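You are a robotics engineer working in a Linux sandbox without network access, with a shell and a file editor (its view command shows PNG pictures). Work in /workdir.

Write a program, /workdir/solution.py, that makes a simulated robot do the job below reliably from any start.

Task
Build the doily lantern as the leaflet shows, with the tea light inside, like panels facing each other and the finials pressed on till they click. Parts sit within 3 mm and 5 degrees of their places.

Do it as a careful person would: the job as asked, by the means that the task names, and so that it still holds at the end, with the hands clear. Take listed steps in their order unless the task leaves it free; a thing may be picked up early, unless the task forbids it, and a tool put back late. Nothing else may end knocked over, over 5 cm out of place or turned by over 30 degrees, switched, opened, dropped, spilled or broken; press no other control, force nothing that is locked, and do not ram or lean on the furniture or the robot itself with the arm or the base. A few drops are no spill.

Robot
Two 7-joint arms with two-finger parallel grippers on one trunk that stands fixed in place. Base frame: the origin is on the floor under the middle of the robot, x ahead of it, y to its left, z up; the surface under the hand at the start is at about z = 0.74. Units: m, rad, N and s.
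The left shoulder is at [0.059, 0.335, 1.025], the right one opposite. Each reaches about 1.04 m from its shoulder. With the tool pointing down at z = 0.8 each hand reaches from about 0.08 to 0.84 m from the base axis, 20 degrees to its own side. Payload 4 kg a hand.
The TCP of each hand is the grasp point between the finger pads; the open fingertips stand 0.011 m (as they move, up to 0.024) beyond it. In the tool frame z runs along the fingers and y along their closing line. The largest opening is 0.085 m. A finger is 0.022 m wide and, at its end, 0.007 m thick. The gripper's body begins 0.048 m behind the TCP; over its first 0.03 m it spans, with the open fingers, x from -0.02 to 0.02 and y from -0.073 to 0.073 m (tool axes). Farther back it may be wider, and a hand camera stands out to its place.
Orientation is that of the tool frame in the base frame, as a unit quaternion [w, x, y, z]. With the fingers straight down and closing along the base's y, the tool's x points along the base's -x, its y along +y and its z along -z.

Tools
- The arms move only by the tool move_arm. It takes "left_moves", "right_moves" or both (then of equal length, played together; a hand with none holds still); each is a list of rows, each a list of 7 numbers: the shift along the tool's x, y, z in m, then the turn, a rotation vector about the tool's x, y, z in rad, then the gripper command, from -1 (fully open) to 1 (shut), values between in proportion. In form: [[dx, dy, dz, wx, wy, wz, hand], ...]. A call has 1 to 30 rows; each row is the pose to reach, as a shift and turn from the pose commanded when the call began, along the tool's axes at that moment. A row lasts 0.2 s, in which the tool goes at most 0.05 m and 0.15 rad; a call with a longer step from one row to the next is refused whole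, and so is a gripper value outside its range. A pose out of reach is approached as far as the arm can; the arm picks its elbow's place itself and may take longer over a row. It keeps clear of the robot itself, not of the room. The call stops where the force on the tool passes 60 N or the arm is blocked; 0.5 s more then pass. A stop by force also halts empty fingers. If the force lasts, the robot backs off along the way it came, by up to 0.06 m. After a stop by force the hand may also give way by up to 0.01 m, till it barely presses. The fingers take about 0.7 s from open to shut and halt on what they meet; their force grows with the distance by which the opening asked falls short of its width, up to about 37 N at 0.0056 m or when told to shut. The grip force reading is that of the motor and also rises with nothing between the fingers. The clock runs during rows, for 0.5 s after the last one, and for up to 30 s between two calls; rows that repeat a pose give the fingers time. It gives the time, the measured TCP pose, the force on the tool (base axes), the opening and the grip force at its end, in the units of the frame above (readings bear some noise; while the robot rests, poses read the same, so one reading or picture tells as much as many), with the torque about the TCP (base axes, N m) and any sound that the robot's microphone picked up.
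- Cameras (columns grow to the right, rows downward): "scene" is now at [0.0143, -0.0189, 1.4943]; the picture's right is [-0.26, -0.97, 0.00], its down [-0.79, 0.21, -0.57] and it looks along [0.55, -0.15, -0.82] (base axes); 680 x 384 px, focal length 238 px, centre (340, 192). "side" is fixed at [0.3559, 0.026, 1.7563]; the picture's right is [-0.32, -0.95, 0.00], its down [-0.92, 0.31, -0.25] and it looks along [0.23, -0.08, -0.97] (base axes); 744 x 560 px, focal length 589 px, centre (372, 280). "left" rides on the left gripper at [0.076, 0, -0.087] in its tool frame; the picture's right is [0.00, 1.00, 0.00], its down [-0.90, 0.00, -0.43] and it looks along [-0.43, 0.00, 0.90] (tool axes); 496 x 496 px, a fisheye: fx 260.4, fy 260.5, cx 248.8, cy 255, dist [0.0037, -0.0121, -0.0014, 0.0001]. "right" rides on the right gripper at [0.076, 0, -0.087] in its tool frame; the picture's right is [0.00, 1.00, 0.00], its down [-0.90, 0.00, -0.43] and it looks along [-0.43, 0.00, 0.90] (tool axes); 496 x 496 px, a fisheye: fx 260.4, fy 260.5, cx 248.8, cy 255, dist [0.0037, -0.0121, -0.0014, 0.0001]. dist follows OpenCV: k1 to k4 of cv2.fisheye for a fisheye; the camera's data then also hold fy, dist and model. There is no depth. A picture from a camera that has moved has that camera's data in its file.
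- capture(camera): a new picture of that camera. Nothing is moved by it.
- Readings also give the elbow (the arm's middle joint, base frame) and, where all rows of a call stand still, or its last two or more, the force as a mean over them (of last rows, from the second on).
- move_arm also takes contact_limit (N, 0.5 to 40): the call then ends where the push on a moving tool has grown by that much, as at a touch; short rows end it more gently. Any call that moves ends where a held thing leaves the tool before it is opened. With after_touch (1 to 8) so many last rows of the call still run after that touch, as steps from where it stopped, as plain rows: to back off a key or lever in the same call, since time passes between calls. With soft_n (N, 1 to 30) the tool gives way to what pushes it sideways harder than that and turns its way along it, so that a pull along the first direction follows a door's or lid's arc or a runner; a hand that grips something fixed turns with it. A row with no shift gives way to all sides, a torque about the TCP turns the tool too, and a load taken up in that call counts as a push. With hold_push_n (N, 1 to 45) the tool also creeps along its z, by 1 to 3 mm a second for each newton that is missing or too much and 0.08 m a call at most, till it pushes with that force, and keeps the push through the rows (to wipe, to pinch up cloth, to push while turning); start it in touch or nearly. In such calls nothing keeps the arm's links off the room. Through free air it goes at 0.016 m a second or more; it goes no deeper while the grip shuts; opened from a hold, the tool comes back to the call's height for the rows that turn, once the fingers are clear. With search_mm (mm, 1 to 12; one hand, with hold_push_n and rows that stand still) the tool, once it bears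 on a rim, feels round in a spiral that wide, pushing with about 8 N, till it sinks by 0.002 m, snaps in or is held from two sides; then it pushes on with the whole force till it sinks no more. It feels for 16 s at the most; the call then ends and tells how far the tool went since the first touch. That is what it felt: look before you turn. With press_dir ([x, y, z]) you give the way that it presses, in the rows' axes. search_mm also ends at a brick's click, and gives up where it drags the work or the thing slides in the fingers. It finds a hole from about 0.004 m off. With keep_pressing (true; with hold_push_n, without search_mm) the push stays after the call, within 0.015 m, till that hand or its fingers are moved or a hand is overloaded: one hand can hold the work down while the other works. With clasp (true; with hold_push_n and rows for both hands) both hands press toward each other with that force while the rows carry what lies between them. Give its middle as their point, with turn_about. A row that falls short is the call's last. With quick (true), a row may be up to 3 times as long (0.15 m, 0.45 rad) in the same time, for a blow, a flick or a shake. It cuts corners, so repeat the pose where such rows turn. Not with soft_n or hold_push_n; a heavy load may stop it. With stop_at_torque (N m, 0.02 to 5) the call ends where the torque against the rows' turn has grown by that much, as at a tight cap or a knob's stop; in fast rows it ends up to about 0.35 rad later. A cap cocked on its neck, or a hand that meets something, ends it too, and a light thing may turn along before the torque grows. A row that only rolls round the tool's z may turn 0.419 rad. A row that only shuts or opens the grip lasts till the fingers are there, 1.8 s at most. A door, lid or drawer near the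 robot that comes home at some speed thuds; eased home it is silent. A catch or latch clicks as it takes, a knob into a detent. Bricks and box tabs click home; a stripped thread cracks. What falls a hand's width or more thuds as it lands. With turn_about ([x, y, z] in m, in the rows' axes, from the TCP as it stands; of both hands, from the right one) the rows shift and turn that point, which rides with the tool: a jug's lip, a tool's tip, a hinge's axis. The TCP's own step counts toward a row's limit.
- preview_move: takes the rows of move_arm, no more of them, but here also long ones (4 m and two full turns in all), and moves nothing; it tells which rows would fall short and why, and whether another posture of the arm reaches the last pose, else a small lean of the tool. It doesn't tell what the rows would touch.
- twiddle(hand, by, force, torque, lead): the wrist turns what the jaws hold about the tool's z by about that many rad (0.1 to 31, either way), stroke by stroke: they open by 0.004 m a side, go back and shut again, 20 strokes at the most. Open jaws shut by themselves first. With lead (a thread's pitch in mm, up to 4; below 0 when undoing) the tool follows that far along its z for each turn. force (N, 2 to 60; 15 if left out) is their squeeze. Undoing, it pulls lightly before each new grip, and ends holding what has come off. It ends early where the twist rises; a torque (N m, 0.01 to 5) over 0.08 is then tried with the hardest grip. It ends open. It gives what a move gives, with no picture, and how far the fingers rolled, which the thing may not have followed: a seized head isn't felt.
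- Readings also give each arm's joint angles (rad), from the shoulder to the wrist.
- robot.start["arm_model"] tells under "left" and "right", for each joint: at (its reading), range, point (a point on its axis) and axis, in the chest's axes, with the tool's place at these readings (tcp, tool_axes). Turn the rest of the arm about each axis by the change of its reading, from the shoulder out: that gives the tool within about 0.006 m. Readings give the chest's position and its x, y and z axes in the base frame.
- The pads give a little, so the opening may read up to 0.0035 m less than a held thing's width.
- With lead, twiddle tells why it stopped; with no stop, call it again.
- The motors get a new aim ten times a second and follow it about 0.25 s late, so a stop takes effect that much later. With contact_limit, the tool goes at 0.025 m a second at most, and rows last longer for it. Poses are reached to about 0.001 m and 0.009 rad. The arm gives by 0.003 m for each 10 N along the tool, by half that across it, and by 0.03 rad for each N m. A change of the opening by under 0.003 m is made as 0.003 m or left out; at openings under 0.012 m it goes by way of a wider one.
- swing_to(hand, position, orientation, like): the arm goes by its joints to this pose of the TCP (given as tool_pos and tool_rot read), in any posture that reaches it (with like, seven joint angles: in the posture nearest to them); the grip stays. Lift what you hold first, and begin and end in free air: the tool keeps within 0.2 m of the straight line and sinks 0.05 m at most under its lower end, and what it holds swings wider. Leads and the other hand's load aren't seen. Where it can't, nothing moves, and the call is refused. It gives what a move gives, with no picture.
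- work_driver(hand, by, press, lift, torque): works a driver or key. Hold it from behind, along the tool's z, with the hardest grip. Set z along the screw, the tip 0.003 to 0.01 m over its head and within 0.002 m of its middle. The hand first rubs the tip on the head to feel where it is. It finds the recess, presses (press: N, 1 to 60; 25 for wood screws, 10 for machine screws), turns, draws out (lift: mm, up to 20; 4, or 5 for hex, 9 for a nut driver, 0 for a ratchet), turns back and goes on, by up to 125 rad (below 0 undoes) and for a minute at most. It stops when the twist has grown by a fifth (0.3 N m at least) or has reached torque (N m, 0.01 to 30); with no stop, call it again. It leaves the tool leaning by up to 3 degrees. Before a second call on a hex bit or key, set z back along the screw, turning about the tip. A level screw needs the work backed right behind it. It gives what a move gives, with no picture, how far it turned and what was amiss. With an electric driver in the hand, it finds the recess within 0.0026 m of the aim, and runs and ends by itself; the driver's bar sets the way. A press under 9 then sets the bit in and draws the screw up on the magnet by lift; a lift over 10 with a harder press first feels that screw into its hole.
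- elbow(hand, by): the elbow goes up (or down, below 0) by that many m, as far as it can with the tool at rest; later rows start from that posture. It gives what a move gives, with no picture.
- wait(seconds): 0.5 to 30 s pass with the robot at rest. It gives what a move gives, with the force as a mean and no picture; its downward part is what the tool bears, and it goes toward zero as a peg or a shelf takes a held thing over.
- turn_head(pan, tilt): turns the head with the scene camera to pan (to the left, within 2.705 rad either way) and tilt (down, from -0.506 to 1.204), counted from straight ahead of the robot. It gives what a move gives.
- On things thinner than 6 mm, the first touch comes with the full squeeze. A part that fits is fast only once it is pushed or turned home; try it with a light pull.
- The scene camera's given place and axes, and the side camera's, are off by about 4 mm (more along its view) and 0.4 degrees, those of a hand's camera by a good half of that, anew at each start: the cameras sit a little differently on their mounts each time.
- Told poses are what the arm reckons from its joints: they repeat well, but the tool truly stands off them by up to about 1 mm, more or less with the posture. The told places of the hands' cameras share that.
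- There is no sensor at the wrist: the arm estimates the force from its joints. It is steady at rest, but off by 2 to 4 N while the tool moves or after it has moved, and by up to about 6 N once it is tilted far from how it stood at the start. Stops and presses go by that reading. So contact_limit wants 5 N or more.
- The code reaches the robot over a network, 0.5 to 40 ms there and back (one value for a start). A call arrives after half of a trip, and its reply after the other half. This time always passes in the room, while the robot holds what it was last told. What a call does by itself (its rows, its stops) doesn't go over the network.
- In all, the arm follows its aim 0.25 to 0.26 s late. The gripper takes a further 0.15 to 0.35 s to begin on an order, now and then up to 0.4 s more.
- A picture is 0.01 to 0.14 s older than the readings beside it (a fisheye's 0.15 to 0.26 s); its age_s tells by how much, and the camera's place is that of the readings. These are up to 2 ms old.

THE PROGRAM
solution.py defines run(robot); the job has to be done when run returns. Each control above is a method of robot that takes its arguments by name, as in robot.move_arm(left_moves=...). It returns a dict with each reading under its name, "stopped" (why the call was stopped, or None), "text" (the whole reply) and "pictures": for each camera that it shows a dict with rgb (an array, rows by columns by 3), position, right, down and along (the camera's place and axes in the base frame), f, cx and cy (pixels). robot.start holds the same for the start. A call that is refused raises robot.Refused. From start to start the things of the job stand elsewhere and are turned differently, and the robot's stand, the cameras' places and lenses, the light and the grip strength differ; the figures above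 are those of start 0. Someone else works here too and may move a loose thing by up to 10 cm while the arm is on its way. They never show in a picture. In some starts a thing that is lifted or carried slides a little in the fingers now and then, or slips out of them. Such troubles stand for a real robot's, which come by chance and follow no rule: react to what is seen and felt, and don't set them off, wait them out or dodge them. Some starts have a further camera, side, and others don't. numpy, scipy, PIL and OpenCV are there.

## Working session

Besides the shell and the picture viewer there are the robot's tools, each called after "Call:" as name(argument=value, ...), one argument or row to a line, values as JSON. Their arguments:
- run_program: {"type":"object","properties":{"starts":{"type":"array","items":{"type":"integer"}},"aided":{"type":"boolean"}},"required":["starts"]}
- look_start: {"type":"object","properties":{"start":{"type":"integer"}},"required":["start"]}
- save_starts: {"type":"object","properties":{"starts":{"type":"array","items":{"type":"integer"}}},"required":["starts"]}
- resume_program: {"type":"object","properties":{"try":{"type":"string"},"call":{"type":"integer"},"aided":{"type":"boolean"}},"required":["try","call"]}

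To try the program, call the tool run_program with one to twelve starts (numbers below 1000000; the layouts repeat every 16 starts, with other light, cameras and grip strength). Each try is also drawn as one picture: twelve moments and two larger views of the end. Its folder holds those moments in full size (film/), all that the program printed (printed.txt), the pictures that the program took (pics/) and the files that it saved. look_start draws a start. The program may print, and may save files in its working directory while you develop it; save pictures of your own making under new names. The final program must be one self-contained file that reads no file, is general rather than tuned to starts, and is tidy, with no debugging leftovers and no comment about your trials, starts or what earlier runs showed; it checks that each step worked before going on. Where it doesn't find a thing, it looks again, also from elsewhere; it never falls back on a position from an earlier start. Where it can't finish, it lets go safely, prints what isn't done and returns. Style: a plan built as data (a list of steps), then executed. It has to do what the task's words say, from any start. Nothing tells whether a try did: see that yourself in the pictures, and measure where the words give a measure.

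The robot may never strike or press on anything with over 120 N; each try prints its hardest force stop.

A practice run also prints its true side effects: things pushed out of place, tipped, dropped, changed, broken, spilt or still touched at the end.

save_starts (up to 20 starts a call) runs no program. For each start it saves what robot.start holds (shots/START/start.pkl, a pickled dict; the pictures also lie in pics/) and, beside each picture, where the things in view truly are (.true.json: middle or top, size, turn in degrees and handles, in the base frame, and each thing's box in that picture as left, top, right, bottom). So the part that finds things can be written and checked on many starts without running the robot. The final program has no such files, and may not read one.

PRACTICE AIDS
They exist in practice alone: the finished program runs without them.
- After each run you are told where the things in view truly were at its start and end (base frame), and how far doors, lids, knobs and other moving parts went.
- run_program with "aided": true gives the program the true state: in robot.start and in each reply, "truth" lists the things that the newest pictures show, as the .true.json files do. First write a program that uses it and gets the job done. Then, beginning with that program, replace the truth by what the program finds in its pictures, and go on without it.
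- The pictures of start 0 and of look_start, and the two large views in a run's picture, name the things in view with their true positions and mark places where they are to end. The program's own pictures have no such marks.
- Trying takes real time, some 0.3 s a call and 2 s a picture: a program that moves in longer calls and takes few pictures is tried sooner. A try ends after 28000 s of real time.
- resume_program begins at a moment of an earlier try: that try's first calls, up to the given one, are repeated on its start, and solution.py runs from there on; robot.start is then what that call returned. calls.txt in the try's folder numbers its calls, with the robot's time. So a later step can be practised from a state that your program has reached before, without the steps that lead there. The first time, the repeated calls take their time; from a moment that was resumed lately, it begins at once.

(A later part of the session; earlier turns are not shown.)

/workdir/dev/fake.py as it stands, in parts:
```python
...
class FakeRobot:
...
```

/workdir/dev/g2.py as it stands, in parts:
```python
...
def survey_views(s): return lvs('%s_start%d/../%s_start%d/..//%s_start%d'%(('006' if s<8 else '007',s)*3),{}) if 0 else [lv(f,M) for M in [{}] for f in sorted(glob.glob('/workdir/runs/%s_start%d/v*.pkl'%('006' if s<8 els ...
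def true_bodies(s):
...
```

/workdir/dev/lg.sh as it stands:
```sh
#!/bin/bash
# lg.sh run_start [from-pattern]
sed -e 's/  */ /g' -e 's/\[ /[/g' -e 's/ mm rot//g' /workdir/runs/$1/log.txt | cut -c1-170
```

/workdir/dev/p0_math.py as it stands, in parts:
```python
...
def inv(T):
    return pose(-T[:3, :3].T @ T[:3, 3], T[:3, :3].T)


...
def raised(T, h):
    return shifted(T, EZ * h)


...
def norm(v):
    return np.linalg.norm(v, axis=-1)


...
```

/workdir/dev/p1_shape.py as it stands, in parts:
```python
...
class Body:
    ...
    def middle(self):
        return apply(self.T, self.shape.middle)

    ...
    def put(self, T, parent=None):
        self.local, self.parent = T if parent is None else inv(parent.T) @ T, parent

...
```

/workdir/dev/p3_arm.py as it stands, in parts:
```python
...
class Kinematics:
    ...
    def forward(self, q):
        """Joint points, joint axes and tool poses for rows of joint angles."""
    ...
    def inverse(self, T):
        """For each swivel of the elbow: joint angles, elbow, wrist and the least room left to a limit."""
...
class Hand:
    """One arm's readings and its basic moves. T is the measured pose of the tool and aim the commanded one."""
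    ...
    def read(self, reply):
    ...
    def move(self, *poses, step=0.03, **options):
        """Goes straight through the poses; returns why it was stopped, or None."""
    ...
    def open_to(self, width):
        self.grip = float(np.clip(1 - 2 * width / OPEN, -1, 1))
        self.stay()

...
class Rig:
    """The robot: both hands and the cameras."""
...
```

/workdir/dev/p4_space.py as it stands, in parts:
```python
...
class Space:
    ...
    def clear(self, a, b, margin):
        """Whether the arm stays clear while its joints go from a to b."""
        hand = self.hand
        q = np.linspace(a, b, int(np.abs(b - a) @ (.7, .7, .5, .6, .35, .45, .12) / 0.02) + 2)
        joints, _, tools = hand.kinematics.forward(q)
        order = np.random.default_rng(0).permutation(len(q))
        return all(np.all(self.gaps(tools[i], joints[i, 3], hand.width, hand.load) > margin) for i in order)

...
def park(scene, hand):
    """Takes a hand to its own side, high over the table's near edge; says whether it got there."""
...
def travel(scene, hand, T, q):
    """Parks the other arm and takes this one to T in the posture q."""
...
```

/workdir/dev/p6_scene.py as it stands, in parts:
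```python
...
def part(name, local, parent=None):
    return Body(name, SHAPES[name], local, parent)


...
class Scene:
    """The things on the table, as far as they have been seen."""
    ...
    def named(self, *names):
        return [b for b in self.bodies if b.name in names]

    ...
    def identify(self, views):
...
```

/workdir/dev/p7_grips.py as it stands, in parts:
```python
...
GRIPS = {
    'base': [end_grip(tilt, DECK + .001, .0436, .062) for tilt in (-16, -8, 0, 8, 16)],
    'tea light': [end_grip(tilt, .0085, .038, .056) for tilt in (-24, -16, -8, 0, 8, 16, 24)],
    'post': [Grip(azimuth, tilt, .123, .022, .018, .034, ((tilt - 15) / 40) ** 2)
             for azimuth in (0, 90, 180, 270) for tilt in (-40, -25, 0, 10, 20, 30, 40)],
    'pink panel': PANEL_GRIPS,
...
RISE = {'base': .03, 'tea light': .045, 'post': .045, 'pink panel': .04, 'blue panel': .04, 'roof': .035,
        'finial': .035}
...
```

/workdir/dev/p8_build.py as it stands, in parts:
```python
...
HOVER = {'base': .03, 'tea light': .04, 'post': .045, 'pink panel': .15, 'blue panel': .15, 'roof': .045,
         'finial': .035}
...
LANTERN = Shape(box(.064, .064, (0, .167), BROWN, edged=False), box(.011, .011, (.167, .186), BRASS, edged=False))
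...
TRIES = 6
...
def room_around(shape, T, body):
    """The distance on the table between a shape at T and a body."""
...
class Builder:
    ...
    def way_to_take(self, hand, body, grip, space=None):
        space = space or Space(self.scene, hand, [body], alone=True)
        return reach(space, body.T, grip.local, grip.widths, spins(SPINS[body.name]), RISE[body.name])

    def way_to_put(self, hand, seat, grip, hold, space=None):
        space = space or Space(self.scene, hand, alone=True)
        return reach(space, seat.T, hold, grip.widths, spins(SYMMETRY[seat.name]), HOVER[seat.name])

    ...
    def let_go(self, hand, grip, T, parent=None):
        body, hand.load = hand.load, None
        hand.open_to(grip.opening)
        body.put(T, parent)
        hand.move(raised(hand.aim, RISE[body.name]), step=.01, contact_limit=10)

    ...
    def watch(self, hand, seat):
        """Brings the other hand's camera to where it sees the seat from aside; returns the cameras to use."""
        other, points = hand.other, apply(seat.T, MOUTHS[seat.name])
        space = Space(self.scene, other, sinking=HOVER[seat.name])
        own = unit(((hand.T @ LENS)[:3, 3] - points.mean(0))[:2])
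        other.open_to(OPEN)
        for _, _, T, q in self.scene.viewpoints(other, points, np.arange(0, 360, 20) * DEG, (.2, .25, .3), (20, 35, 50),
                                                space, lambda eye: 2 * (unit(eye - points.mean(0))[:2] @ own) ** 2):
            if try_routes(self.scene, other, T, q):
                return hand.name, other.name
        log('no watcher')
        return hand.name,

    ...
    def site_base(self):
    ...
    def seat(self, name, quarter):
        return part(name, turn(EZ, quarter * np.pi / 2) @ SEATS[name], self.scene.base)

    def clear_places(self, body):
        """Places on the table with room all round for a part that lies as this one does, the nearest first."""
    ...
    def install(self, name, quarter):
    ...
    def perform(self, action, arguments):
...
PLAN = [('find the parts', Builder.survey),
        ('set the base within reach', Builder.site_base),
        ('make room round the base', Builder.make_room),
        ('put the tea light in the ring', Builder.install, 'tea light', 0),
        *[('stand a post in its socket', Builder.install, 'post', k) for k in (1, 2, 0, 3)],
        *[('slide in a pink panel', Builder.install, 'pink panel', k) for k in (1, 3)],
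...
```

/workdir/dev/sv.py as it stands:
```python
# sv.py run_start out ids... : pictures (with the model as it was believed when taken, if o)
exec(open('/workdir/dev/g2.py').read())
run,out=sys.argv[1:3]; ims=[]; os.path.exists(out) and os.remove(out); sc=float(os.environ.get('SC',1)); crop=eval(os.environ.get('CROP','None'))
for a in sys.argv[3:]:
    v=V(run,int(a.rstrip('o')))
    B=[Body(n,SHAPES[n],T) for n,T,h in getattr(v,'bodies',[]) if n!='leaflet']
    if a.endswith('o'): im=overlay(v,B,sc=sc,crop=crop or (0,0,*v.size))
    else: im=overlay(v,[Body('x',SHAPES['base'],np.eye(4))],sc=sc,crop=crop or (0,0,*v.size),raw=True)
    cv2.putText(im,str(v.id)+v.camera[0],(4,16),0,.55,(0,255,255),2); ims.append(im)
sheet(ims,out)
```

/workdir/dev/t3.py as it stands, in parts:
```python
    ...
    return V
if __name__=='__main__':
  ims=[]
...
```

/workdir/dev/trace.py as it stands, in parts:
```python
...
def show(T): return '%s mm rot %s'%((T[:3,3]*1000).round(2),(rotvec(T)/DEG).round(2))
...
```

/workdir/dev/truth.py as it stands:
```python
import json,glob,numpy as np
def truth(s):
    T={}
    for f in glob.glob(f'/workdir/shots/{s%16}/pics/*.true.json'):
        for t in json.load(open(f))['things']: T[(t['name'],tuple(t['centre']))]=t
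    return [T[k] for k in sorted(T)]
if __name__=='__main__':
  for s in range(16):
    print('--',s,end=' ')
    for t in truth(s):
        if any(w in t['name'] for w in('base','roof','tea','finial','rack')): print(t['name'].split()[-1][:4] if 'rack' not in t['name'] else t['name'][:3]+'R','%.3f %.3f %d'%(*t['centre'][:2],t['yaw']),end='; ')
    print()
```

Call:
run_program(
  starts=[0,1,2,3,4,5],
)

```text
start 0: the program ran to its end; ended at 114 s after 41 calls; force stops 0; side effects: none; picture: runs/012_start0/film.png
truly, at the start (base frame, m): lantern base middle [0.626, -0.103, 0.757], turned 41.0 degrees; lantern post middle [0.692, 0.212, 0.819], turned 79.0 degrees; lantern post middle [0.682, 0.165, 0.819], turned 79.0 degrees; lantern post middle [0.673, 0.117, 0.819], turned -11.0 degrees; lantern post middle [0.663, 0.07, 0.819], turned -101.0 degrees; tea light middle [0.368, -0.041, 0.758], turned 164.0 degrees; doily panel middle [0.564, 0.157, 0.799], turned -7.0 degrees; doily panel middle [0.555, 0.082, 0.799], turned -7.0 degrees; doily panel middle [0.56, 0.119, 0.799], turned -7.0 degrees; doily panel middle [0.55, 0.044, 0.799], turned -7.0 degrees; lantern roof middle [0.591, -0.419, 0.764], turned -133.0 degrees; brass finial middle [0.64, -0.275, 0.748], turned -36.0 degrees; brass finial middle [0.48, -0.257, 0.748], turned 160.0 degrees; brass finial middle [0.472, -0.056, 0.748], turned -75.0 degrees; brass finial middle [0.724, -0.247, 0.748], turned 25.0 degrees; panel rack middle [0.558, 0.103, 0.749], turned -97.0 degrees
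truly, at the end (base frame, m): lantern base middle [0.575, -0.12, 0.757], turned 90.0 degrees; lantern post middle [0.692, 0.212, 0.819], turned 79.0 degrees; lantern post middle [0.682, 0.165, 0.819], turned 79.0 degrees; lantern post middle [0.673, 0.117, 0.819], turned -11.0 degrees; lantern post middle [0.663, 0.07, 0.819], turned -101.0 degrees; tea light middle [0.368, -0.041, 0.758], turned 164.0 degrees; doily panel middle [0.564, 0.157, 0.799], turned -7.0 degrees; doily panel middle [0.555, 0.082, 0.799], turned -7.0 degrees; doily panel middle [0.56, 0.119, 0.799], turned -7.0 degrees; doily panel middle [0.55, 0.044, 0.799], turned -7.0 degrees; lantern roof middle [0.591, -0.419, 0.764], turned -133.0 degrees; brass finial middle [0.64, -0.275, 0.748], turned -36.0 degrees; brass finial middle [0.48, -0.257, 0.748], turned 160.0 degrees; brass finial middle [0.472, -0.056, 0.748], turned -75.0 degrees; brass finial middle [0.724, -0.247, 0.748], turned 25.0 degrees; panel rack middle [0.558, 0.103, 0.749], turned -97.0 degrees
Stopped: make room round the base too many tries

start 1: the program ran to its end; ended at 1022 s after 579 calls; force stops 0; side effects: none; picture: runs/012_start1/film.png
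truly, at the start (base frame, m): lantern base middle [0.656, -0.07, 0.757], turned -23.0 degrees; lantern post middle [0.76, 0.255, 0.819], turned 70.0 degrees; lantern post middle [0.743, 0.21, 0.819], turned 70.0 degrees; lantern post middle [0.727, 0.165, 0.819], turned -20.0 degrees; lantern post middle [0.711, 0.12, 0.819], turned -110.0 degrees; tea light middle [0.568, -0.196, 0.758], turned -26.0 degrees; doily panel middle [0.541, 0.178, 0.799], turned -7.0 degrees; doily panel middle [0.531, 0.102, 0.799], turned -7.0 degrees; doily panel middle [0.536, 0.14, 0.799], turned -7.0 degrees; doily panel middle [0.527, 0.065, 0.799], turned -7.0 degrees; lantern roof middle [0.709, -0.294, 0.764], turned 18.0 degrees; brass finial middle [0.771, -0.085, 0.748], turned -128.0 degrees; brass finial middle [0.468, -0.085, 0.748], turned -112.0 degrees; brass finial middle [0.687, -0.184, 0.748], turned -34.0 degrees; brass finial middle [0.503, -0.384, 0.748], turned -137.0 degrees; letter l block middle [0.56, 0.355, 0.756], turned -97.0 degrees
truly, at the end (base frame, m): lantern base middle [0.44, -0.209, 0.757], turned 90.0 degrees; lantern post middle [0.395, -0.163, 0.822], turned -90.0 degrees; lantern post middle [0.394, -0.255, 0.822], turned 0.0 degrees; lantern post middle [0.487, -0.163, 0.822], turned 180.0 degrees; lantern post middle [0.486, -0.255, 0.822], turned 90.0 degrees; tea light middle [0.44, -0.209, 0.786], turned 19.0 degrees; doily panel middle [0.395, -0.209, 0.822], turned 90.0 degrees; doily panel middle [0.441, -0.163, 0.822], turned 180.0 degrees; doily panel middle [0.487, -0.209, 0.822], turned -90.0 degrees; doily panel middle [0.441, -0.255, 0.822], turned 180.0 degrees; lantern roof middle [0.44, -0.209, 0.902], turned 0.0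 degrees; brass finial middle [0.394, -0.255, 0.897], turned -80.0 degrees; brass finial middle [0.487, -0.163, 0.897], turned 64.0 degrees; brass finial middle [0.395, -0.163, 0.897], turned 134.0 degrees; brass finial middle [0.486, -0.255, 0.897], turned -92.0 degrees; letter l block middle [0.56, 0.355, 0.756], turned -97.0 degrees

start 2: the program ran to its end; ended at 188 s after 103 calls; force stops 0; side effects: none; picture: runs/012_start2/film.png
truly, at the start (base frame, m): lantern base middle [0.452, -0.011, 0.757], turned -66.0 degrees; lantern post middle [0.766, 0.269, 0.819], turned 76.0 degrees; lantern post middle [0.755, 0.222, 0.819], turned 76.0 degrees; lantern post middle [0.744, 0.176, 0.819], turned -14.0 degrees; lantern post middle [0.733, 0.129, 0.819], turned -104.0 degrees; tea light middle [0.635, -0.244, 0.758], turned 26.0 degrees; doily panel middle [0.579, 0.246, 0.799], turned 8.0 degrees; doily panel middle [0.589, 0.17, 0.799], turned 8.0 degrees; doily panel middle [0.584, 0.208, 0.799], turned 8.0 degrees; doily panel middle [0.594, 0.133, 0.799], turned 8.0 degrees; lantern roof middle [0.753, 0.014, 0.764], turned -91.0 degrees; brass finial middle [0.698, -0.147, 0.748], turned -87.0 degrees; brass finial middle [0.677, -0.1, 0.748], turned 43.0 degrees; brass finial middle [0.491, -0.162, 0.748], turned 162.0 degrees; brass finial middle [0.6, -0.135, 0.748], turned 59.0 degrees; panel rack middle [0.586, 0.192, 0.749], turned -82.0 degrees
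truly, at the end (base frame, m): lantern base middle [0.452, -0.011, 0.757], turned -66.0 degrees; lantern post middle [0.766, 0.269, 0.819], turned 76.0 degrees; lantern post middle [0.755, 0.222, 0.819], turned 76.0 degrees; lantern post middle [0.744, 0.176, 0.819], turned -14.0 degrees; lantern post middle [0.513, -0.035, 0.822], turned 114.0 degrees; tea light middle [0.452, -0.012, 0.786], turned 46.0 degrees; doily panel middle [0.579, 0.246, 0.799], turned 8.0 degrees; doily panel middle [0.589, 0.17, 0.799], turned 8.0 degrees; doily panel middle [0.584, 0.208, 0.799], turned 8.0 degrees; doily panel middle [0.594, 0.133, 0.799], turned 8.0 degrees; lantern roof middle [0.753, 0.014, 0.764], turned -91.0 degrees; brass finial middle [0.698, -0.147, 0.748], turned -87.0 degrees; brass finial middle [0.677, -0.1, 0.748], turned 43.0 degrees; brass finial middle [0.491, -0.162, 0.748], turned 162.0 degrees; brass finial middle [0.6, -0.135, 0.748], turned 59.0 degrees; panel rack middle [0.586, 0.192, 0.749], turned -82.0 degrees
Stopped: stand a post in its socket too many tries

start 3: the program ran to its end; ended at 105 s after 39 calls; force stops 0; side effects: none; picture: runs/012_start3/film.png
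truly, at the start (base frame, m): lantern base middle [0.655, -0.078, 0.757], turned -4.0 degrees; lantern post middle [0.687, 0.245, 0.819], turned 124.0 degrees; lantern post middle [0.713, 0.205, 0.819], turned 124.0 degrees; lantern post middle [0.74, 0.165, 0.819], turned 34.0 degrees; lantern post middle [0.767, 0.126, 0.819], turned -56.0 degrees; tea light middle [0.77, -0.401, 0.758], turned 168.0 degrees; doily panel middle [0.519, 0.201, 0.799], turned -13.0 degrees; doily panel middle [0.503, 0.127, 0.799], turned -13.0 degrees; doily panel middle [0.511, 0.164, 0.799], turned -13.0 degrees; doily panel middle [0.494, 0.09, 0.799], turned -13.0 degrees; lantern roof middle [0.74, -0.242, 0.764], turned 102.0 degrees; brass finial middle [0.553, 0.002, 0.748], turned 143.0 degrees; brass finial middle [0.561, -0.204, 0.748], turned 130.0 degrees; brass finial middle [0.771, -0.095, 0.748], turned 56.0 degrees; brass finial middle [0.474, 0.021, 0.748], turned 56.0 degrees; panel rack middle [0.507, 0.148, 0.749], turned -103.0 degrees
truly, at the end (base frame, m): lantern base middle [0.425, -0.075, 0.757], turned 0.0 degrees; lantern post middle [0.687, 0.245, 0.819], turned 124.0 degrees; lantern post middle [0.713, 0.205, 0.819], turned 124.0 degrees; lantern post middle [0.74, 0.165, 0.819], turned 34.0 degrees; lantern post middle [0.767, 0.126, 0.819], turned -56.0 degrees; tea light middle [0.77, -0.401, 0.758], turned 168.0 degrees; doily panel middle [0.519, 0.201, 0.799], turned -13.0 degrees; doily panel middle [0.503, 0.127, 0.799], turned -13.0 degrees; doily panel middle [0.511, 0.164, 0.799], turned -13.0 degrees; doily panel middle [0.494, 0.09, 0.799], turned -13.0 degrees; lantern roof middle [0.74, -0.242, 0.764], turned 102.0 degrees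; brass finial middle [0.553, 0.002, 0.748], turned 143.0 degrees; brass finial middle [0.561, -0.204, 0.748], turned 130.0 degrees; brass finial middle [0.771, -0.095, 0.748], turned 56.0 degrees; brass finial middle [0.474, 0.021, 0.748], turned 56.0 degrees; panel rack middle [0.507, 0.148, 0.749], turned -103.0 degrees
Stopped: make room round the base too many tries

start 4: the program ran to its end; ended at 111 s after 41 calls; force stops 0; side effects: none; picture: runs/012_start4/film.png
truly, at the start (base frame, m): lantern base middle [0.61, -0.069, 0.757], turned 58.0 degrees; lantern post middle [0.695, 0.273, 0.819], turned 94.0 degrees; lantern post middle [0.698, 0.225, 0.819], turned 94.0 degrees; lantern post middle [0.701, 0.177, 0.819], turned 4.0 degrees; lantern post middle [0.704, 0.129, 0.819], turned -86.0 degrees; tea light middle [0.367, 0.037, 0.758], turned -81.0 degrees; doily panel middle [0.481, 0.237, 0.799], turned 7.0 degrees; doily panel middle [0.49, 0.161, 0.799], turned 7.0 degrees; doily panel middle [0.485, 0.199, 0.799], turned 7.0 degrees; doily panel middle [0.495, 0.124, 0.799], turned 7.0 degrees; lantern roof middle [0.498, -0.325, 0.764], turned -5.0 degrees; brass finial middle [0.656, -0.201, 0.748], turned -171.0 degrees; brass finial middle [0.59, -0.202, 0.748], turned -83.0 degrees; brass finial middle [0.7, -0.232, 0.748], turned 141.0 degrees; brass finial middle [0.398, -0.074, 0.748], turned 127.0 degrees; panel rack middle [0.487, 0.183, 0.749], turned -83.0 degrees
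truly, at the end (base frame, m): lantern base middle [0.561, -0.061, 0.757], turned 90.0 degrees; lantern post middle [0.695, 0.273, 0.819], turned 94.0 degrees; lantern post middle [0.698, 0.225, 0.819], turned 94.0 degrees; lantern post middle [0.701, 0.177, 0.819], turned 4.0 degrees; lantern post middle [0.704, 0.129, 0.819], turned -86.0 degrees; tea light middle [0.367, 0.037, 0.758], turned -81.0 degrees; doily panel middle [0.481, 0.237, 0.799], turned 7.0 degrees; doily panel middle [0.49, 0.161, 0.799], turned 7.0 degrees; doily panel middle [0.485, 0.199, 0.799], turned 7.0 degrees; doily panel middle [0.495, 0.124, 0.799], turned 7.0 degrees; lantern roof middle [0.498, -0.325, 0.764], turned -5.0 degrees; brass finial middle [0.656, -0.201, 0.748], turned -171.0 degrees; brass finial middle [0.59, -0.202, 0.748], turned -83.0 degrees; brass finial middle [0.7, -0.232, 0.748], turned 141.0 degrees; brass finial middle [0.398, -0.074, 0.748], turned 127.0 degrees; panel rack middle [0.487, 0.183, 0.749], turned -83.0 degrees
Stopped: make room round the base too many tries

start 5: the program ran to its end; ended at 589 s after 328 calls; force stops 0; side effects: lantern rack tipped; picture: runs/012_start5/film.png
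truly, at the start (base frame, m): lantern base middle [0.385, 0.074, 0.757], turned -91.0 degrees; lantern post middle [0.659, 0.289, 0.819], turned 120.0 degrees; lantern post middle [0.683, 0.247, 0.819], turned 120.0 degrees; lantern post middle [0.707, 0.205, 0.819], turned 30.0 degrees; lantern post middle [0.731, 0.164, 0.819], turned -60.0 degrees; tea light middle [0.621, 0.091, 0.758], turned -5.0 degrees; doily panel middle [0.477, 0.325, 0.799], turned 19.0 degrees; doily panel middle [0.501, 0.253, 0.799], turned 19.0 degrees; doily panel middle [0.489, 0.289, 0.799], turned 19.0 degrees; doily panel middle [0.514, 0.217, 0.799], turned 19.0 degrees; lantern roof middle [0.62, -0.235, 0.764], turned 173.0 degrees; brass finial middle [0.702, -0.082, 0.748], turned 84.0 degrees; brass finial middle [0.629, -0.131, 0.748], turned -140.0 degrees; brass finial middle [0.575, -0.08, 0.748], turned -142.0 degrees; brass finial middle [0.721, 0.0, 0.748], turned 133.0 degrees; letter l block middle [0.51, 0.455, 0.756], turned -97.0 degrees
truly, at the end (base frame, m): lantern base middle [0.426, -0.061, 0.757], turned -88.0 degrees; lantern post middle [0.474, -0.105, 0.822], turned 92.0 degrees; lantern post middle [0.471, -0.013, 0.822], turned -178.0 degrees; lantern post middle [0.382, -0.108, 0.822], turned 2.0 degrees; lantern post middle [0.379, -0.016, 0.822], turned -88.0 degrees; tea light middle [0.426, -0.061, 0.786], turned -2.0 degrees; doily panel middle [0.472, -0.059, 0.822], turned 93.0 degrees; doily panel middle [0.332, -0.174, 0.741], turned 96.0 degrees; doily panel middle [0.381, -0.062, 0.822], turned 92.0 degrees; doily panel middle [0.429, -0.107, 0.822], turned -178.0 degrees; lantern roof middle [0.62, -0.235, 0.764], turned 173.0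 degrees; brass finial middle [0.702, -0.082, 0.748], turned 84.0 degrees; brass finial middle [0.629, -0.131, 0.748], turned -140.0 degrees; brass finial middle [0.575, -0.08, 0.748], turned -142.0 degrees; brass finial middle [0.721, 0.0, 0.748], turned 133.0 degrees; post holder middle [0.695, 0.226, 0.75], turned -60.0 degrees
Stopped: slide in a blue panel the left arm found no free way
```

```bash
cd /workdir; for s in 0 2 3 4; do echo "-- $s"; dev/lg.sh 012_start$s | tail -14 | uniq | head -4; done; echo "-- 5"; dev/lg.sh 012_start5 | grep -vE "settle|placed|lowered" | tail -42; tail -12 runs/012_start5/trace.txt | cut -c1-330
```

```text
-- 0
[41 19s] choose finial None inf
[41 19s] TROUBLE the finial is out of reach
[41 19s] choose finial None inf
[41 20s] choose finial None inf
-- 2
[98 22s] placed post share 0.99 [0. -0.06 0.12] [0.14 0.12 -0.28]
[98 22s] == stand a post in its socket
[98 22s] choose post None inf
[98 22s] TROUBLE no way to bring a post to its place
-- 3
[39 19s] choose finial None inf
[39 19s] TROUBLE the finial is out of reach
[39 19s] choose finial None inf
[39 20s] choose finial None inf
-- 4
[41 18s] choose finial None inf
[41 18s] TROUBLE the finial is out of reach
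[41 19s] choose finial None inf
[41 19s] TROUBLE the finial is out of reach
-- 5
[101 23s] choose post ('left', 10) 0.13
[109 24s] confirm post [1. 0.76] [-0.62 0.67 0.04] [-0.02 0.01 0.22]
[121 25s] measure post part 0.92 [0.84 0.12 1.41] [-0.01 0.22 0.15] | base 0.93 [0.16 -0.44 -0.3 ] [0.02 0.01 0.16] [0.91 0.75]
[125 25s] measure post part 0.87 [-0.15 -0.01 -0.43] [0.01 0. 0.13] | base 0.93 [0.11 0.83 0.11] [0.03 -0.01 -0.03] [0.83 0.79]
[132 25s] peck post 0 [-0.15 0.04 14.58] [-0.23 -0.17 -0.05] [-2.1 -1.4 -2.2]
[137 25s] == stand a post in its socket
[137 25s] choose post ('left', 20) 0.16
[142 26s] confirm post [0.98 0.7 ] [-0.53 1.11 0.17] [-0. 0. 0.01]
[155 27s] measure post part 0.90 [-0.03 -0. 0.6 ] [0.1 -0. 0. ] | base 0.93 [-0.34 0.19 0.16] [-0. 0.03 0.11] [0.75 0.79 0.9 ]
[159 27s] measure post part 0.86 [-0.13 -0.26 -0.09] [-0.06 0.04 0.03] | base 0.93 [0.79 -0.09 -0.15] [0. 0. -0.04] [0.83 0.75 0.91]
[167 27s] peck post 0 [-0.4 0.15 14.38] [-0.01 0. -0.15] [-1.7 -0.2 -0.9]
[172 27s] == stand a post in its socket
[172 27s] choose post ('left', 20) 0.19
[177 28s] confirm post [0.99 0.94] [0.27 -0.48 0. ] [0.02 -0.01 0.01]
[190 29s] measure post part 0.94 [0.29 1.5 0.81] [0.32 -0.1 0.07] | base 0.90 [-0.18 -0.77 -0.1 ] [0. 0.01 -0.03] [0.79 0.92 0.89 0.68]
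[194 30s] measure post part 0.89 [0.06 -0.91 -0.05] [-0.28 -0.04 0.05] | base 0.93 [-1.2 -0.05 -0.85] [0.01 0.01 -0.04] [0.81 0.96 0.88 0.64]
[198 30s] peck post 0 [0.41 -0.07 14.88] [-0.35 0.06 -0.08] [-2.6 -0.5 -1.4]
[203 30s] == slide in a pink panel
[203 30s] choose pink panel ('left', 0) 0.39
[208 30s] confirm pink panel [0.99 0.9 ] [0.75 0.25 0.04] [-0.02 -0.01 -0.01]
[222 32s] measure pink panel part 0.95 [-0.17 -0.05 0.88] [0.04 -0.18 0.24] | base 0.96 [0.72 0.32 0.43] [-0.05 -0. 0.12] [0.9 0.84 0.77 0.87 0.89]
[226 32s] measure pink panel part 0.92 [-0.26 -0.11 -0.13] [-0.04 0.05 0. ] | base 0.94 [0.03 0.32 -0.34] [-0.01 -0.01 -0.06] [0.9 0.86 0.85 0.87 0.91]
[228 32s] peck pink panel 0 [0.38 -0.28 104.51] [0.07 -0.05 -0.01] [-2.6 0.7 0.5]
[233 33s] == slide in a pink panel
[233 33s] choose pink panel ('left', 0) 0.41
[239 33s] confirm pink panel [1. 0.98] [-0.67 0.95 0.14] [-0.02 -0.02 0.17]
[253 36s] measure pink panel part 0.93 [0.23 0.07 0.8 ] [-0.04 0.12 0.02] | base 0.94 [0.53 -0.04 0.13] [-0.03 -0.01 0.11] [0.94 0.97 0.98 0.65 0.67 0.52]
[257 36s] measure pink panel part 0.93 [0.01 0.09 -0.67] [0.06 -0.2 -0.03] | base 0.95 [-0.18 -0.01 0.13] [-0.01 -0.03 -0.1 ] [0.91 0.92 0.98 0.59 0.65 0.57]
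[265 36s] peck pink panel 0 [-0.04 -0.64 103.95] [-0.01 0.07 -0.26] [-3.2 0. -0.6]
[270 37s] == slide in a blue panel
[270 37s] choose blue panel ('left', 10) 0.28
[277 37s] confirm blue panel [0.99 0.99] [-0.26 -0.24 0.03] [0.01 0. 0.12]
[289 38s] measure blue panel part 0.46 [-0.97 -0.02 1.13] [0.04 -0.47 0.05] | base 0.54 [0.14 -0.22 0.31] [-0. -0.03 0.17] [0.45 0.28 0.6 0.13 0.53 0.4 0.57]
[293 39s] measure blue panel part 0.58 [1.58 0.03 -1.41] [0.05 0.15 0.01] | base 0.45 [-0.57 -0.39 0.38] [-0.02 -0.02 0.02] [0.49 0.14 0.66 0.12 0.61 0.42 0.54]
[301 39s] peck blue panel 0 [0.57 0.1 110.85] [-0.07 -0.33 0.01] [-3.7 1.7 -1.2]
[304 39s] measure blue panel part 0.98 [4.45 -0.05 1.6 ] [-0.02 -2.84 -0.08] | base 0.69 [2.13 -0.46 0.57] [0.02 0.03 1.4 ] [0.59 0.46 0.74 0.6 0.87 0.47 0.66]
[308 39s] peck blue panel 1 [0.46 -0.13 105.08] [-0.06 0.25 -0.09] [-2. -0.8 -2. ]
[316 39s] peck blue panel 2 [-0.2 1.1 104.28] [0.05 0.24 0.03] [-1.6 0.4 -0.5]
[321 40s] == slide in a blue panel
[321 40s] choose blue panel ('left', 10) 0.26
[326 40s] confirm blue panel [0. 0.] [0. 0. 0.] [0. 0. 0.]
[326 40s] TROUBLE the panel rack is not where it was
#321 look right
LOG   placed blue panel share 0.63 [0.38 0.17 0.12] mm rot [ 0.19  0.39 -0.59]
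LOG == slide in a blue panel
LOG choose blue panel ('left', 10) 0.26
#322 t=575 L move_ n1 d=[0.0, 0.0, 0.0]  -> p=[428.9, -106.1, 917.2] F=[-3.8, 0.1, -2.3] w=18.0 g=0.1 
#323 t=578 R swing   -> p=[380.0, -378.8, 1080.2] F=[0.0, -0.6, 1.6] w=85.2 g=0.0 armgap min [216, 138, 217, 119] end [272, 272, 319, 275]
#324 t=579 L swing   -> p=[433.9, -109.6, 962.7] F=[-2.5, -0.5, -2.7] w=18.0 g=0.1 armgap min [272, 301, 272, 275] end [280, 301, 276, 276]
#325 t=587 L swing   -> p=[503.2, 250.7, 896.3] F=[-0.3, -1.1, -3.0] w=18.0 g=0.1 armgap min [281, 302, 277, 277] end [651, 669, 646, 646]
#326 look left
LOG confirm blue panel [0. 0.] [0. 0. 0.] mm rot [0. 0. 0.]
LOG TROUBLE the panel rack is not where it was
#327 t=589 L move_ n1 d=[0.0, 0.0, 0.0]  -> p=[503.2, 250.6, 896.4] F=[-0.5, -1.1, -3.0] w=84.8 g=0.1 
```

View /workdir/runs/012_start5/film.png

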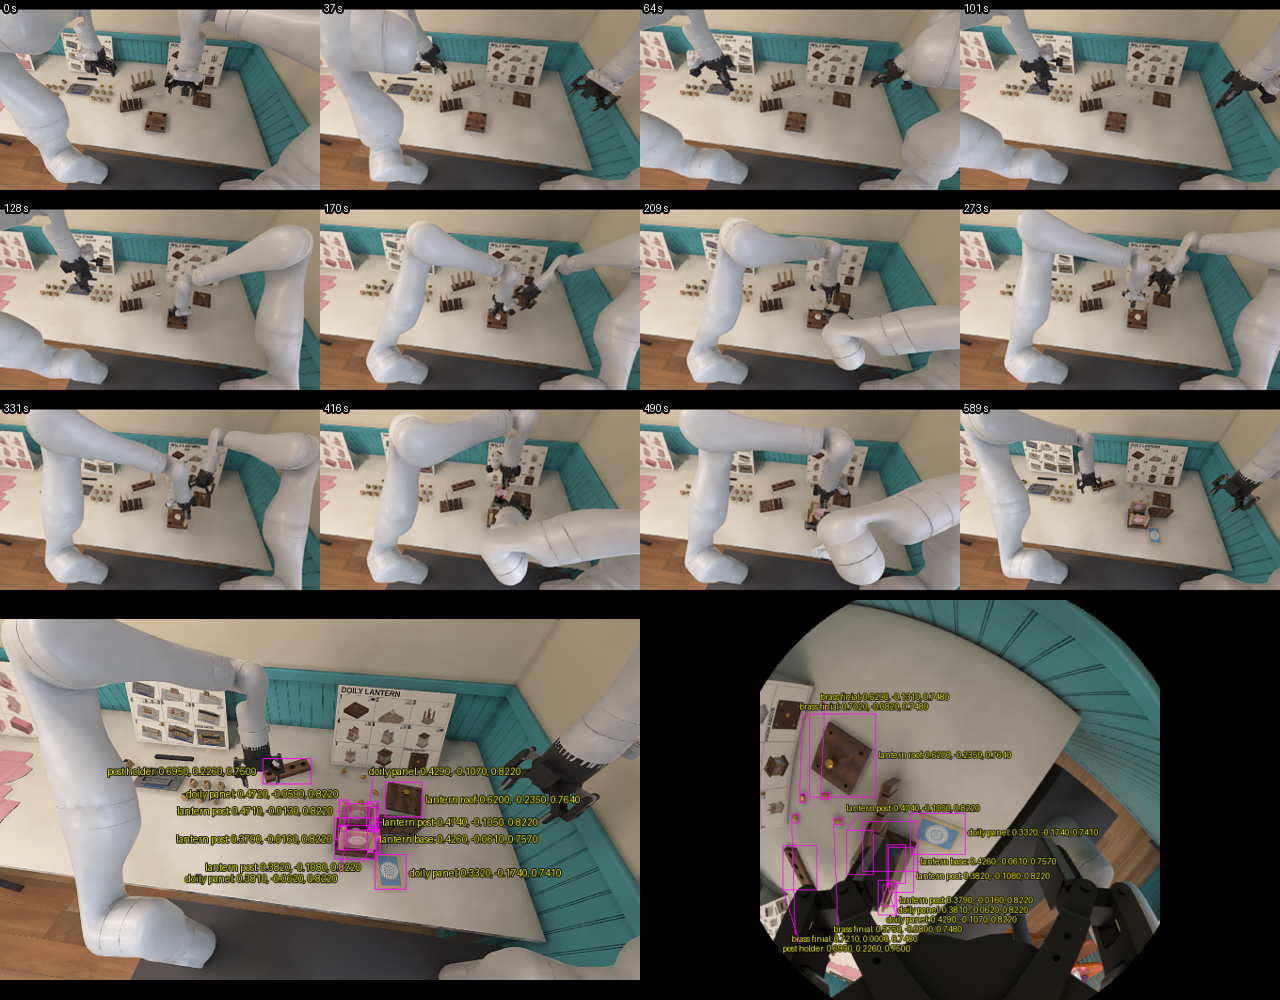

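```bash
cd /workdir/dev; grep -E "^#(27[4-9]|28[0-9]|29[0-2]|208|209|21[0-5]|239|24[0-5]) " ../runs/012_start5/trace.txt | cut -c1-190; python sv.py 012_start5 /tmp/a.png 277o 288 289 292 303 320
```

```text
#208 look left
#209 t=395 L move_ n1 d=[-0.7, 0.6, 5.0]  -> p=[477.2, 321.5, 890.6] F=[-2.4, -0.8, -1.1] w=18.4 g=0.0 
#210 t=397 L move_ n8 d=[-0.0, 2.0, 34.9] {'contact_limit': 8} -> p=[477.0, 321.1, 855.0] F=[-1.6, 0.4, -0.7] w=18.4 g=0.0 
#211 t=399 L move_ n1 d=[0.0, 0.0, 0.0]  -> p=[477.1, 321.3, 856.1] F=[-3.1, 1.8, -1.3] w=2.8 g=33.1 
#212 t=400 L move_ n2 d=[0.0, 0.0, 0.0]  -> p=[477.0, 321.3, 856.1] F=[-3.2, 1.7, -1.3] w=2.8 g=32.3 
#213 t=401 L move_ n5 d=[0.0, -1.1, -20.0]  -> p=[477.6, 321.3, 876.1] F=[-1.6, -0.8, -3.6] w=2.8 g=32.8 
#214 t=402 L move_ n2 d=[0.0, -1.1, -20.0]  -> p=[477.4, 320.8, 896.1] F=[-1.2, 0.1, -2.6] w=2.8 g=32.8 
#215 t=404 L swing   -> p=[495.8, 330.6, 993.6] F=[-3.4, 0.5, -2.1] w=2.8 g=32.8 armgap min [656, 697, 661, 691] end [656, 697, 661, 691]
#239 look left
#240 t=457 L move_ n1 d=[-0.7, -1.3, 4.8]  -> p=[490.8, 285.0, 891.0] F=[-2.4, -0.5, -2.7] w=18.0 g=0.0 
#241 t=459 L move_ n8 d=[-0.1, -2.2, 34.9] {'contact_limit': 8} -> p=[490.8, 285.1, 856.2] F=[-2.3, 0.0, -1.3] w=18.0 g=0.1 
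#242 t=460 L move_ n1 d=[0.0, 0.0, 0.0]  -> p=[490.8, 285.2, 855.9] F=[-2.4, 0.0, -1.1] w=2.8 g=32.9 
#243 t=461 L move_ n2 d=[0.0, 0.0, 0.0]  -> p=[490.8, 285.2, 855.9] F=[-2.5, 0.0, -1.1] w=2.8 g=32.3 
#244 t=463 L move_ n5 d=[0.0, 1.2, -20.0]  -> p=[490.7, 285.1, 876.3] F=[-2.4, 0.2, -4.8] w=2.8 g=32.6 
#245 t=464 L move_ n2 d=[0.0, 1.2, -20.0]  -> p=[490.6, 285.4, 896.8] F=[-2.5, 0.8, -2.6] w=2.8 g=32.7 
#274 t=511 R swing   -> p=[380.7, -379.2, 1079.5] F=[-1.5, 0.3, 0.6] w=85.2 g=0.1 armgap min [316, 315, 359, 318] end [320, 320, 359, 321]
#275 t=512 L swing   -> p=[385.1, -61.9, 955.2] F=[-3.6, -0.2, -1.8] w=18.0 g=0.0 armgap min [322, 346, 321, 322] end [328, 346, 323, 322]
#276 t=515 L swing   -> p=[516.2, 213.8, 896.6] F=[-2.6, 0.4, -2.3] w=18.0 g=0.0 armgap min [328, 346, 323, 322] end [621, 639, 614, 615]
#277 look left
#278 t=516 L move_ n1 d=[1.1, 0.1, 4.8]  -> p=[516.5, 214.5, 891.6] F=[-3.2, 1.4, 0.2] w=18.0 g=0.1 
#279 t=518 L move_ n8 d=[6.1, 2.3, 34.4] {'contact_limit': 8} -> p=[516.3, 214.2, 856.9] F=[-1.6, -0.1, -0.3] w=18.0 g=0.1 
#280 t=520 L move_ n1 d=[0.0, 0.0, 0.0]  -> p=[516.2, 213.8, 857.3] F=[-1.9, -0.6, -1.0] w=2.8 g=33.0 
#281 t=520 L move_ n2 d=[0.0, 0.0, 0.0]  -> p=[516.2, 213.8, 857.3] F=[-1.8, -0.7, -1.0] w=2.8 g=32.4 
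#282 t=522 L move_ n5 d=[-3.5, -1.3, -19.7]  -> p=[516.6, 214.3, 877.0] F=[-1.7, 0.3, -4.2] w=2.8 g=33.1 
#283 t=523 L move_ n2 d=[-3.5, -1.3, -19.7]  -> p=[516.1, 214.1, 897.0] F=[-1.2, 1.7, -4.4] w=2.8 g=33.1 
#284 t=528 L swing   -> p=[503.1, 51.5, 1040.5] F=[-3.2, -0.1, -2.9] w=2.8 g=32.5 armgap min [433, 443, 438, 441] end [433, 443, 438, 441]
#285 t=532 L swing   -> p=[424.9, -105.2, 1029.3] F=[-3.6, -0.7, -4.1] w=2.8 g=32.8 armgap min [277, 282, 277, 278] end [277, 282, 277, 278]
#286 t=533 R move_ n1 d=[0.0, 0.0, 0.0]  -> p=[379.9, -378.9, 1079.8] F=[-1.3, -0.3, 0.7] w=85.2 g=0.0 
#287 t=540 R swing   -> p=[446.2, -223.6, 983.9] F=[-1.0, -2.2, 0.9] w=85.2 g=0.1 armgap min [230, 212, 214, 126] end [232, 212, 214, 126]
#288 look left
#289 look right
#290 t=541 L move_ n1 d=[-0.1, -0.1, 11.0]  -> p=[426.9, -105.6, 1017.9] F=[-1.6, 0.7, -2.3] w=2.8 g=33.0 
#291 t=542 L move_ n7 d=[4.3, 0.0, 25.6] {'contact_limit': 8} -> p=[426.8, -106.3, 1014.4] F=[-3.1, -0.1, -1.7] w=2.8 g=32.9 stopped in row 4 (left hand): the force on the tool changed by as
#292 look left
```

View /tmp/a.png

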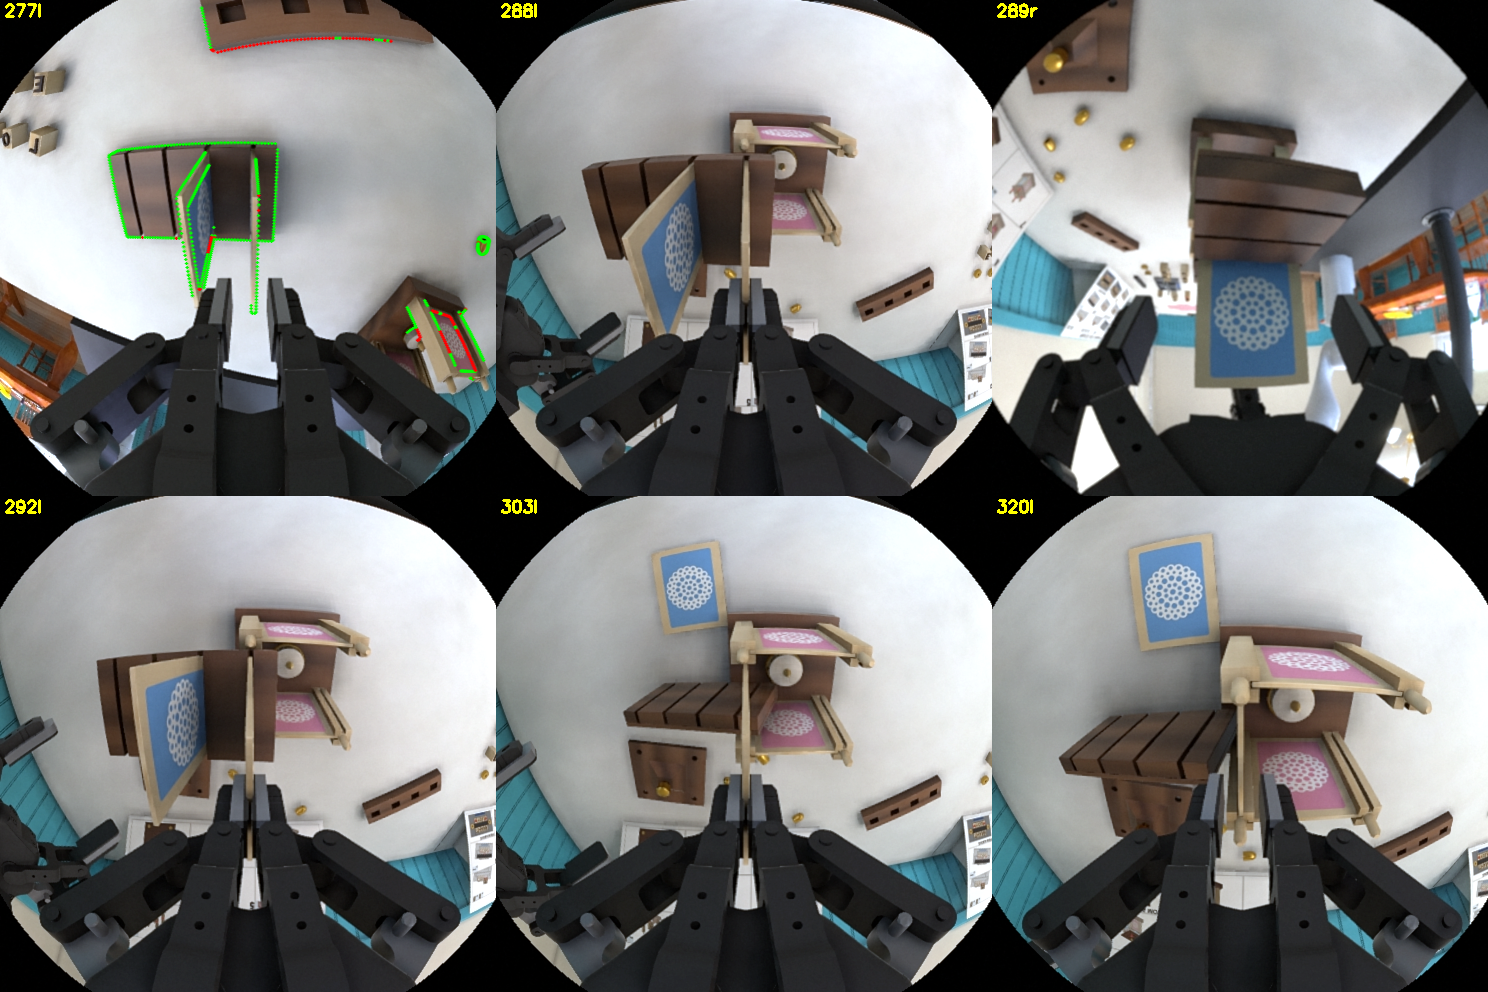

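```bash
cd /workdir
cd dev; cat > cache.py <<'EOF'
exec(open('g2.py').read())
for s in range(int(sys.argv[1]),16,2):
    rig=Rig(FakeRobot(s)); sc=Scene(rig); vs=survey_views(s)
    for v in vs: v.mount=rig.hands[v.camera].mount
    sc.identify(vs)
    tr=[b for b in true_bodies(s) if b.name=='post']
    for p in sc.posts:
        t=min(tr,key=lambda b:norm(b.middle-p.middle)); p.put(t.T,p.parent)
    pickle.dump(([(b.name,b.T,sc.bodies.index(b.parent) if b.parent else None) for b in sc.bodies],sc.walls),open(f'/workdir/shots/scene{s}.pkl','wb'))
EOF
(python cache.py 0 & python cache.py 1; wait) 2>&1 | tail -3
cat > t7.py <<'EOF'
# offline plan test: python t7.py starts...
exec(open('/workdir/dev/g2.py').read())
OUT=[]
def log(*a):
    if a[0]=='choose': OUT.append('%s:%s%s=%s'%(a[1][:2],a[2][0][0] if a[2] else '-',a[2][1] if a[2] else '',a[3]))
    elif a[0] in('TROUBLE','no watcher'): OUT.append('<'+' '.join(map(str,a))+'>')
def load_scene(B,s):
    L,B.scene.walls=pickle.load(open(f'/workdir/shots/scene{s}.pkl','rb')); sc=B.scene; sc.bodies=[]
    for n,T,p in L: b=part(n,T); b.put(T,sc.bodies[p] if p is not None else None); sc.bodies.append(b)
    sc.base,sc.roof,sc.tea=[sc.named(n)[0] for n in('base','roof','tea light')]; sc.posts,sc.panels,sc.finials=sc.named('post'),sc.named('pink panel','blue panel'),sc.named('finial')
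def move_arm(s,**a):
    return dict(s.state,stopped=None,text='')
def fmove(h,T,**k):
    h.T=h.aim=T; q,e,_,room=h.kinematics.inverse(T); i=np.abs(q-h.q).max(1).argmin(); h.q,h.elbow=q[i],e[i]
def fswing(h,T,q): h.T=h.aim=T; h.q=np.array(q); h.elbow=h.kinematics.forward(h.q[None])[0][0,3]; NS[0]+=1
def fopen(h,w): h.width=w
Hand.move,Hand.swing,Hand.open_to=fmove,fswing,fopen
NS=[0]
class Off(Builder):
    def survey(s): load_scene(s,S); [park(s.scene,h) for h in s.hands]
    def take(s,hand,body,grip):
        way=s.way_to_take(hand,body,grip); hand.open_to(grip.opening); travel(s.scene,hand,raised(way.T,RISE[body.name]),way.q)
        hand.width=grip.width; hand.load=body; body.parent,body.local=hand,inv(way.spin@grip.local)
    def lay(s,hand,spot,grip):
        body=hand.load; way=s.way_to_put(hand,spot,grip,inv(body.local)); travel(s.scene,hand,raised(way.T,HOVER[body.name]),way.q); hand.move(way.T); s.let_go(hand,grip,spot.T@way.spin); OUT.append('->(%.2f,%.2f)'%tuple(spot.T[:2,3]))
    def insert(s,hand,seat,grip):
        body=hand.load; way=s.way_to_put(hand,seat,grip,inv(body.local)); travel(s.scene,hand,raised(way.T,HOVER[seat.name]),way.q); s.watch(hand,seat); hand.move(way.T); s.let_go(hand,grip,seat.T@way.spin,seat.parent); body.seat=body.local; s.fitted.append(body)
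    def press(s,f): pass
if __name__=='__main__':
  for S in map(int,sys.argv[1:]):
    B=Off(FakeRobot(S)); OUT.clear(); t=time.time(); NS[0]=0; TRIES=1
    for title,action,*a in PLAN:
        try: B.perform(getattr(Off,action.__name__),a)
        except Trouble as e: OUT.append('FAIL'); break
    print(S,'%.0fs %dsw'%(time.time()-t,NS[0]),*OUT,flush=True)
EOF
python - <<'EOF'
import sys; sys.argv=['x']
src=open('/workdir/dev/t7.py').read().replace("if __name__=='__main__':","if 0:"); exec(src)
S=4; B=Off(FakeRobot(S)); B.survey(); B.site_base(); sc=B.scene
for f in sc.finials:
    print(show(f.T),room_around(LANTERN,sc.base.T,f),[round(B.way_to_take(B.rig.right,f,g).cost,1) for g in GRIPS['finial']])
f=[f for f in sc.finials if abs(f.middle[0]-.59)<.01][0]
for T in B.clear_places(f): print(show(T),[round(B.way_to_put(B.rig.right,part('finial',T),g,g.local).cost,1) for g in GRIPS['finial']])
S=2; B=Off(FakeRobot(S)); B.survey(); B.site_base(); B.install('tea light',0); B.install('post',1); sc=B.scene; print(sc.walls)
for h in B.hands:
  for p in sc.posts: print(h.name,p.T[:2,3],np.array([B.way_to_take(h,p,g).cost for g in GRIPS['post']]).round(1))
  print('seat',np.array([B.way_to_put(h,B.seat('post',2),g,g.local).cost for g in GRIPS['post']]).round(1))
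EOF
```

```text
[ 707.46 -238.01  747.9 ] mm rot [-103.6    38.49  103.61] 0.17334516375512532 [inf, inf, inf, inf, inf, inf, inf, inf, inf, inf, inf, inf]
[ 707.68 -237.83  747.9 ] mm rot [-104.86   36.93  104.86] 0.1734115215835666 [inf, inf, inf, inf, inf, inf, inf, inf, inf, inf, inf, inf]
[ 691.82 -227.03  747.91] mm rot [ 22.35  87.97 -22.35] 0.1752999400556495 [inf, inf, inf, inf, inf, inf, inf, inf, inf, inf, inf, inf]
[ 707.58 -238.05  747.91] mm rot [-104.11   37.87  104.11] 0.1734537924496136 [inf, inf, inf, inf, inf, inf, inf, inf, inf, inf, inf, inf]Traceback (most recent call last):
  File "<stdin>", line 6, in <module>
IndexError: list index out of range
```

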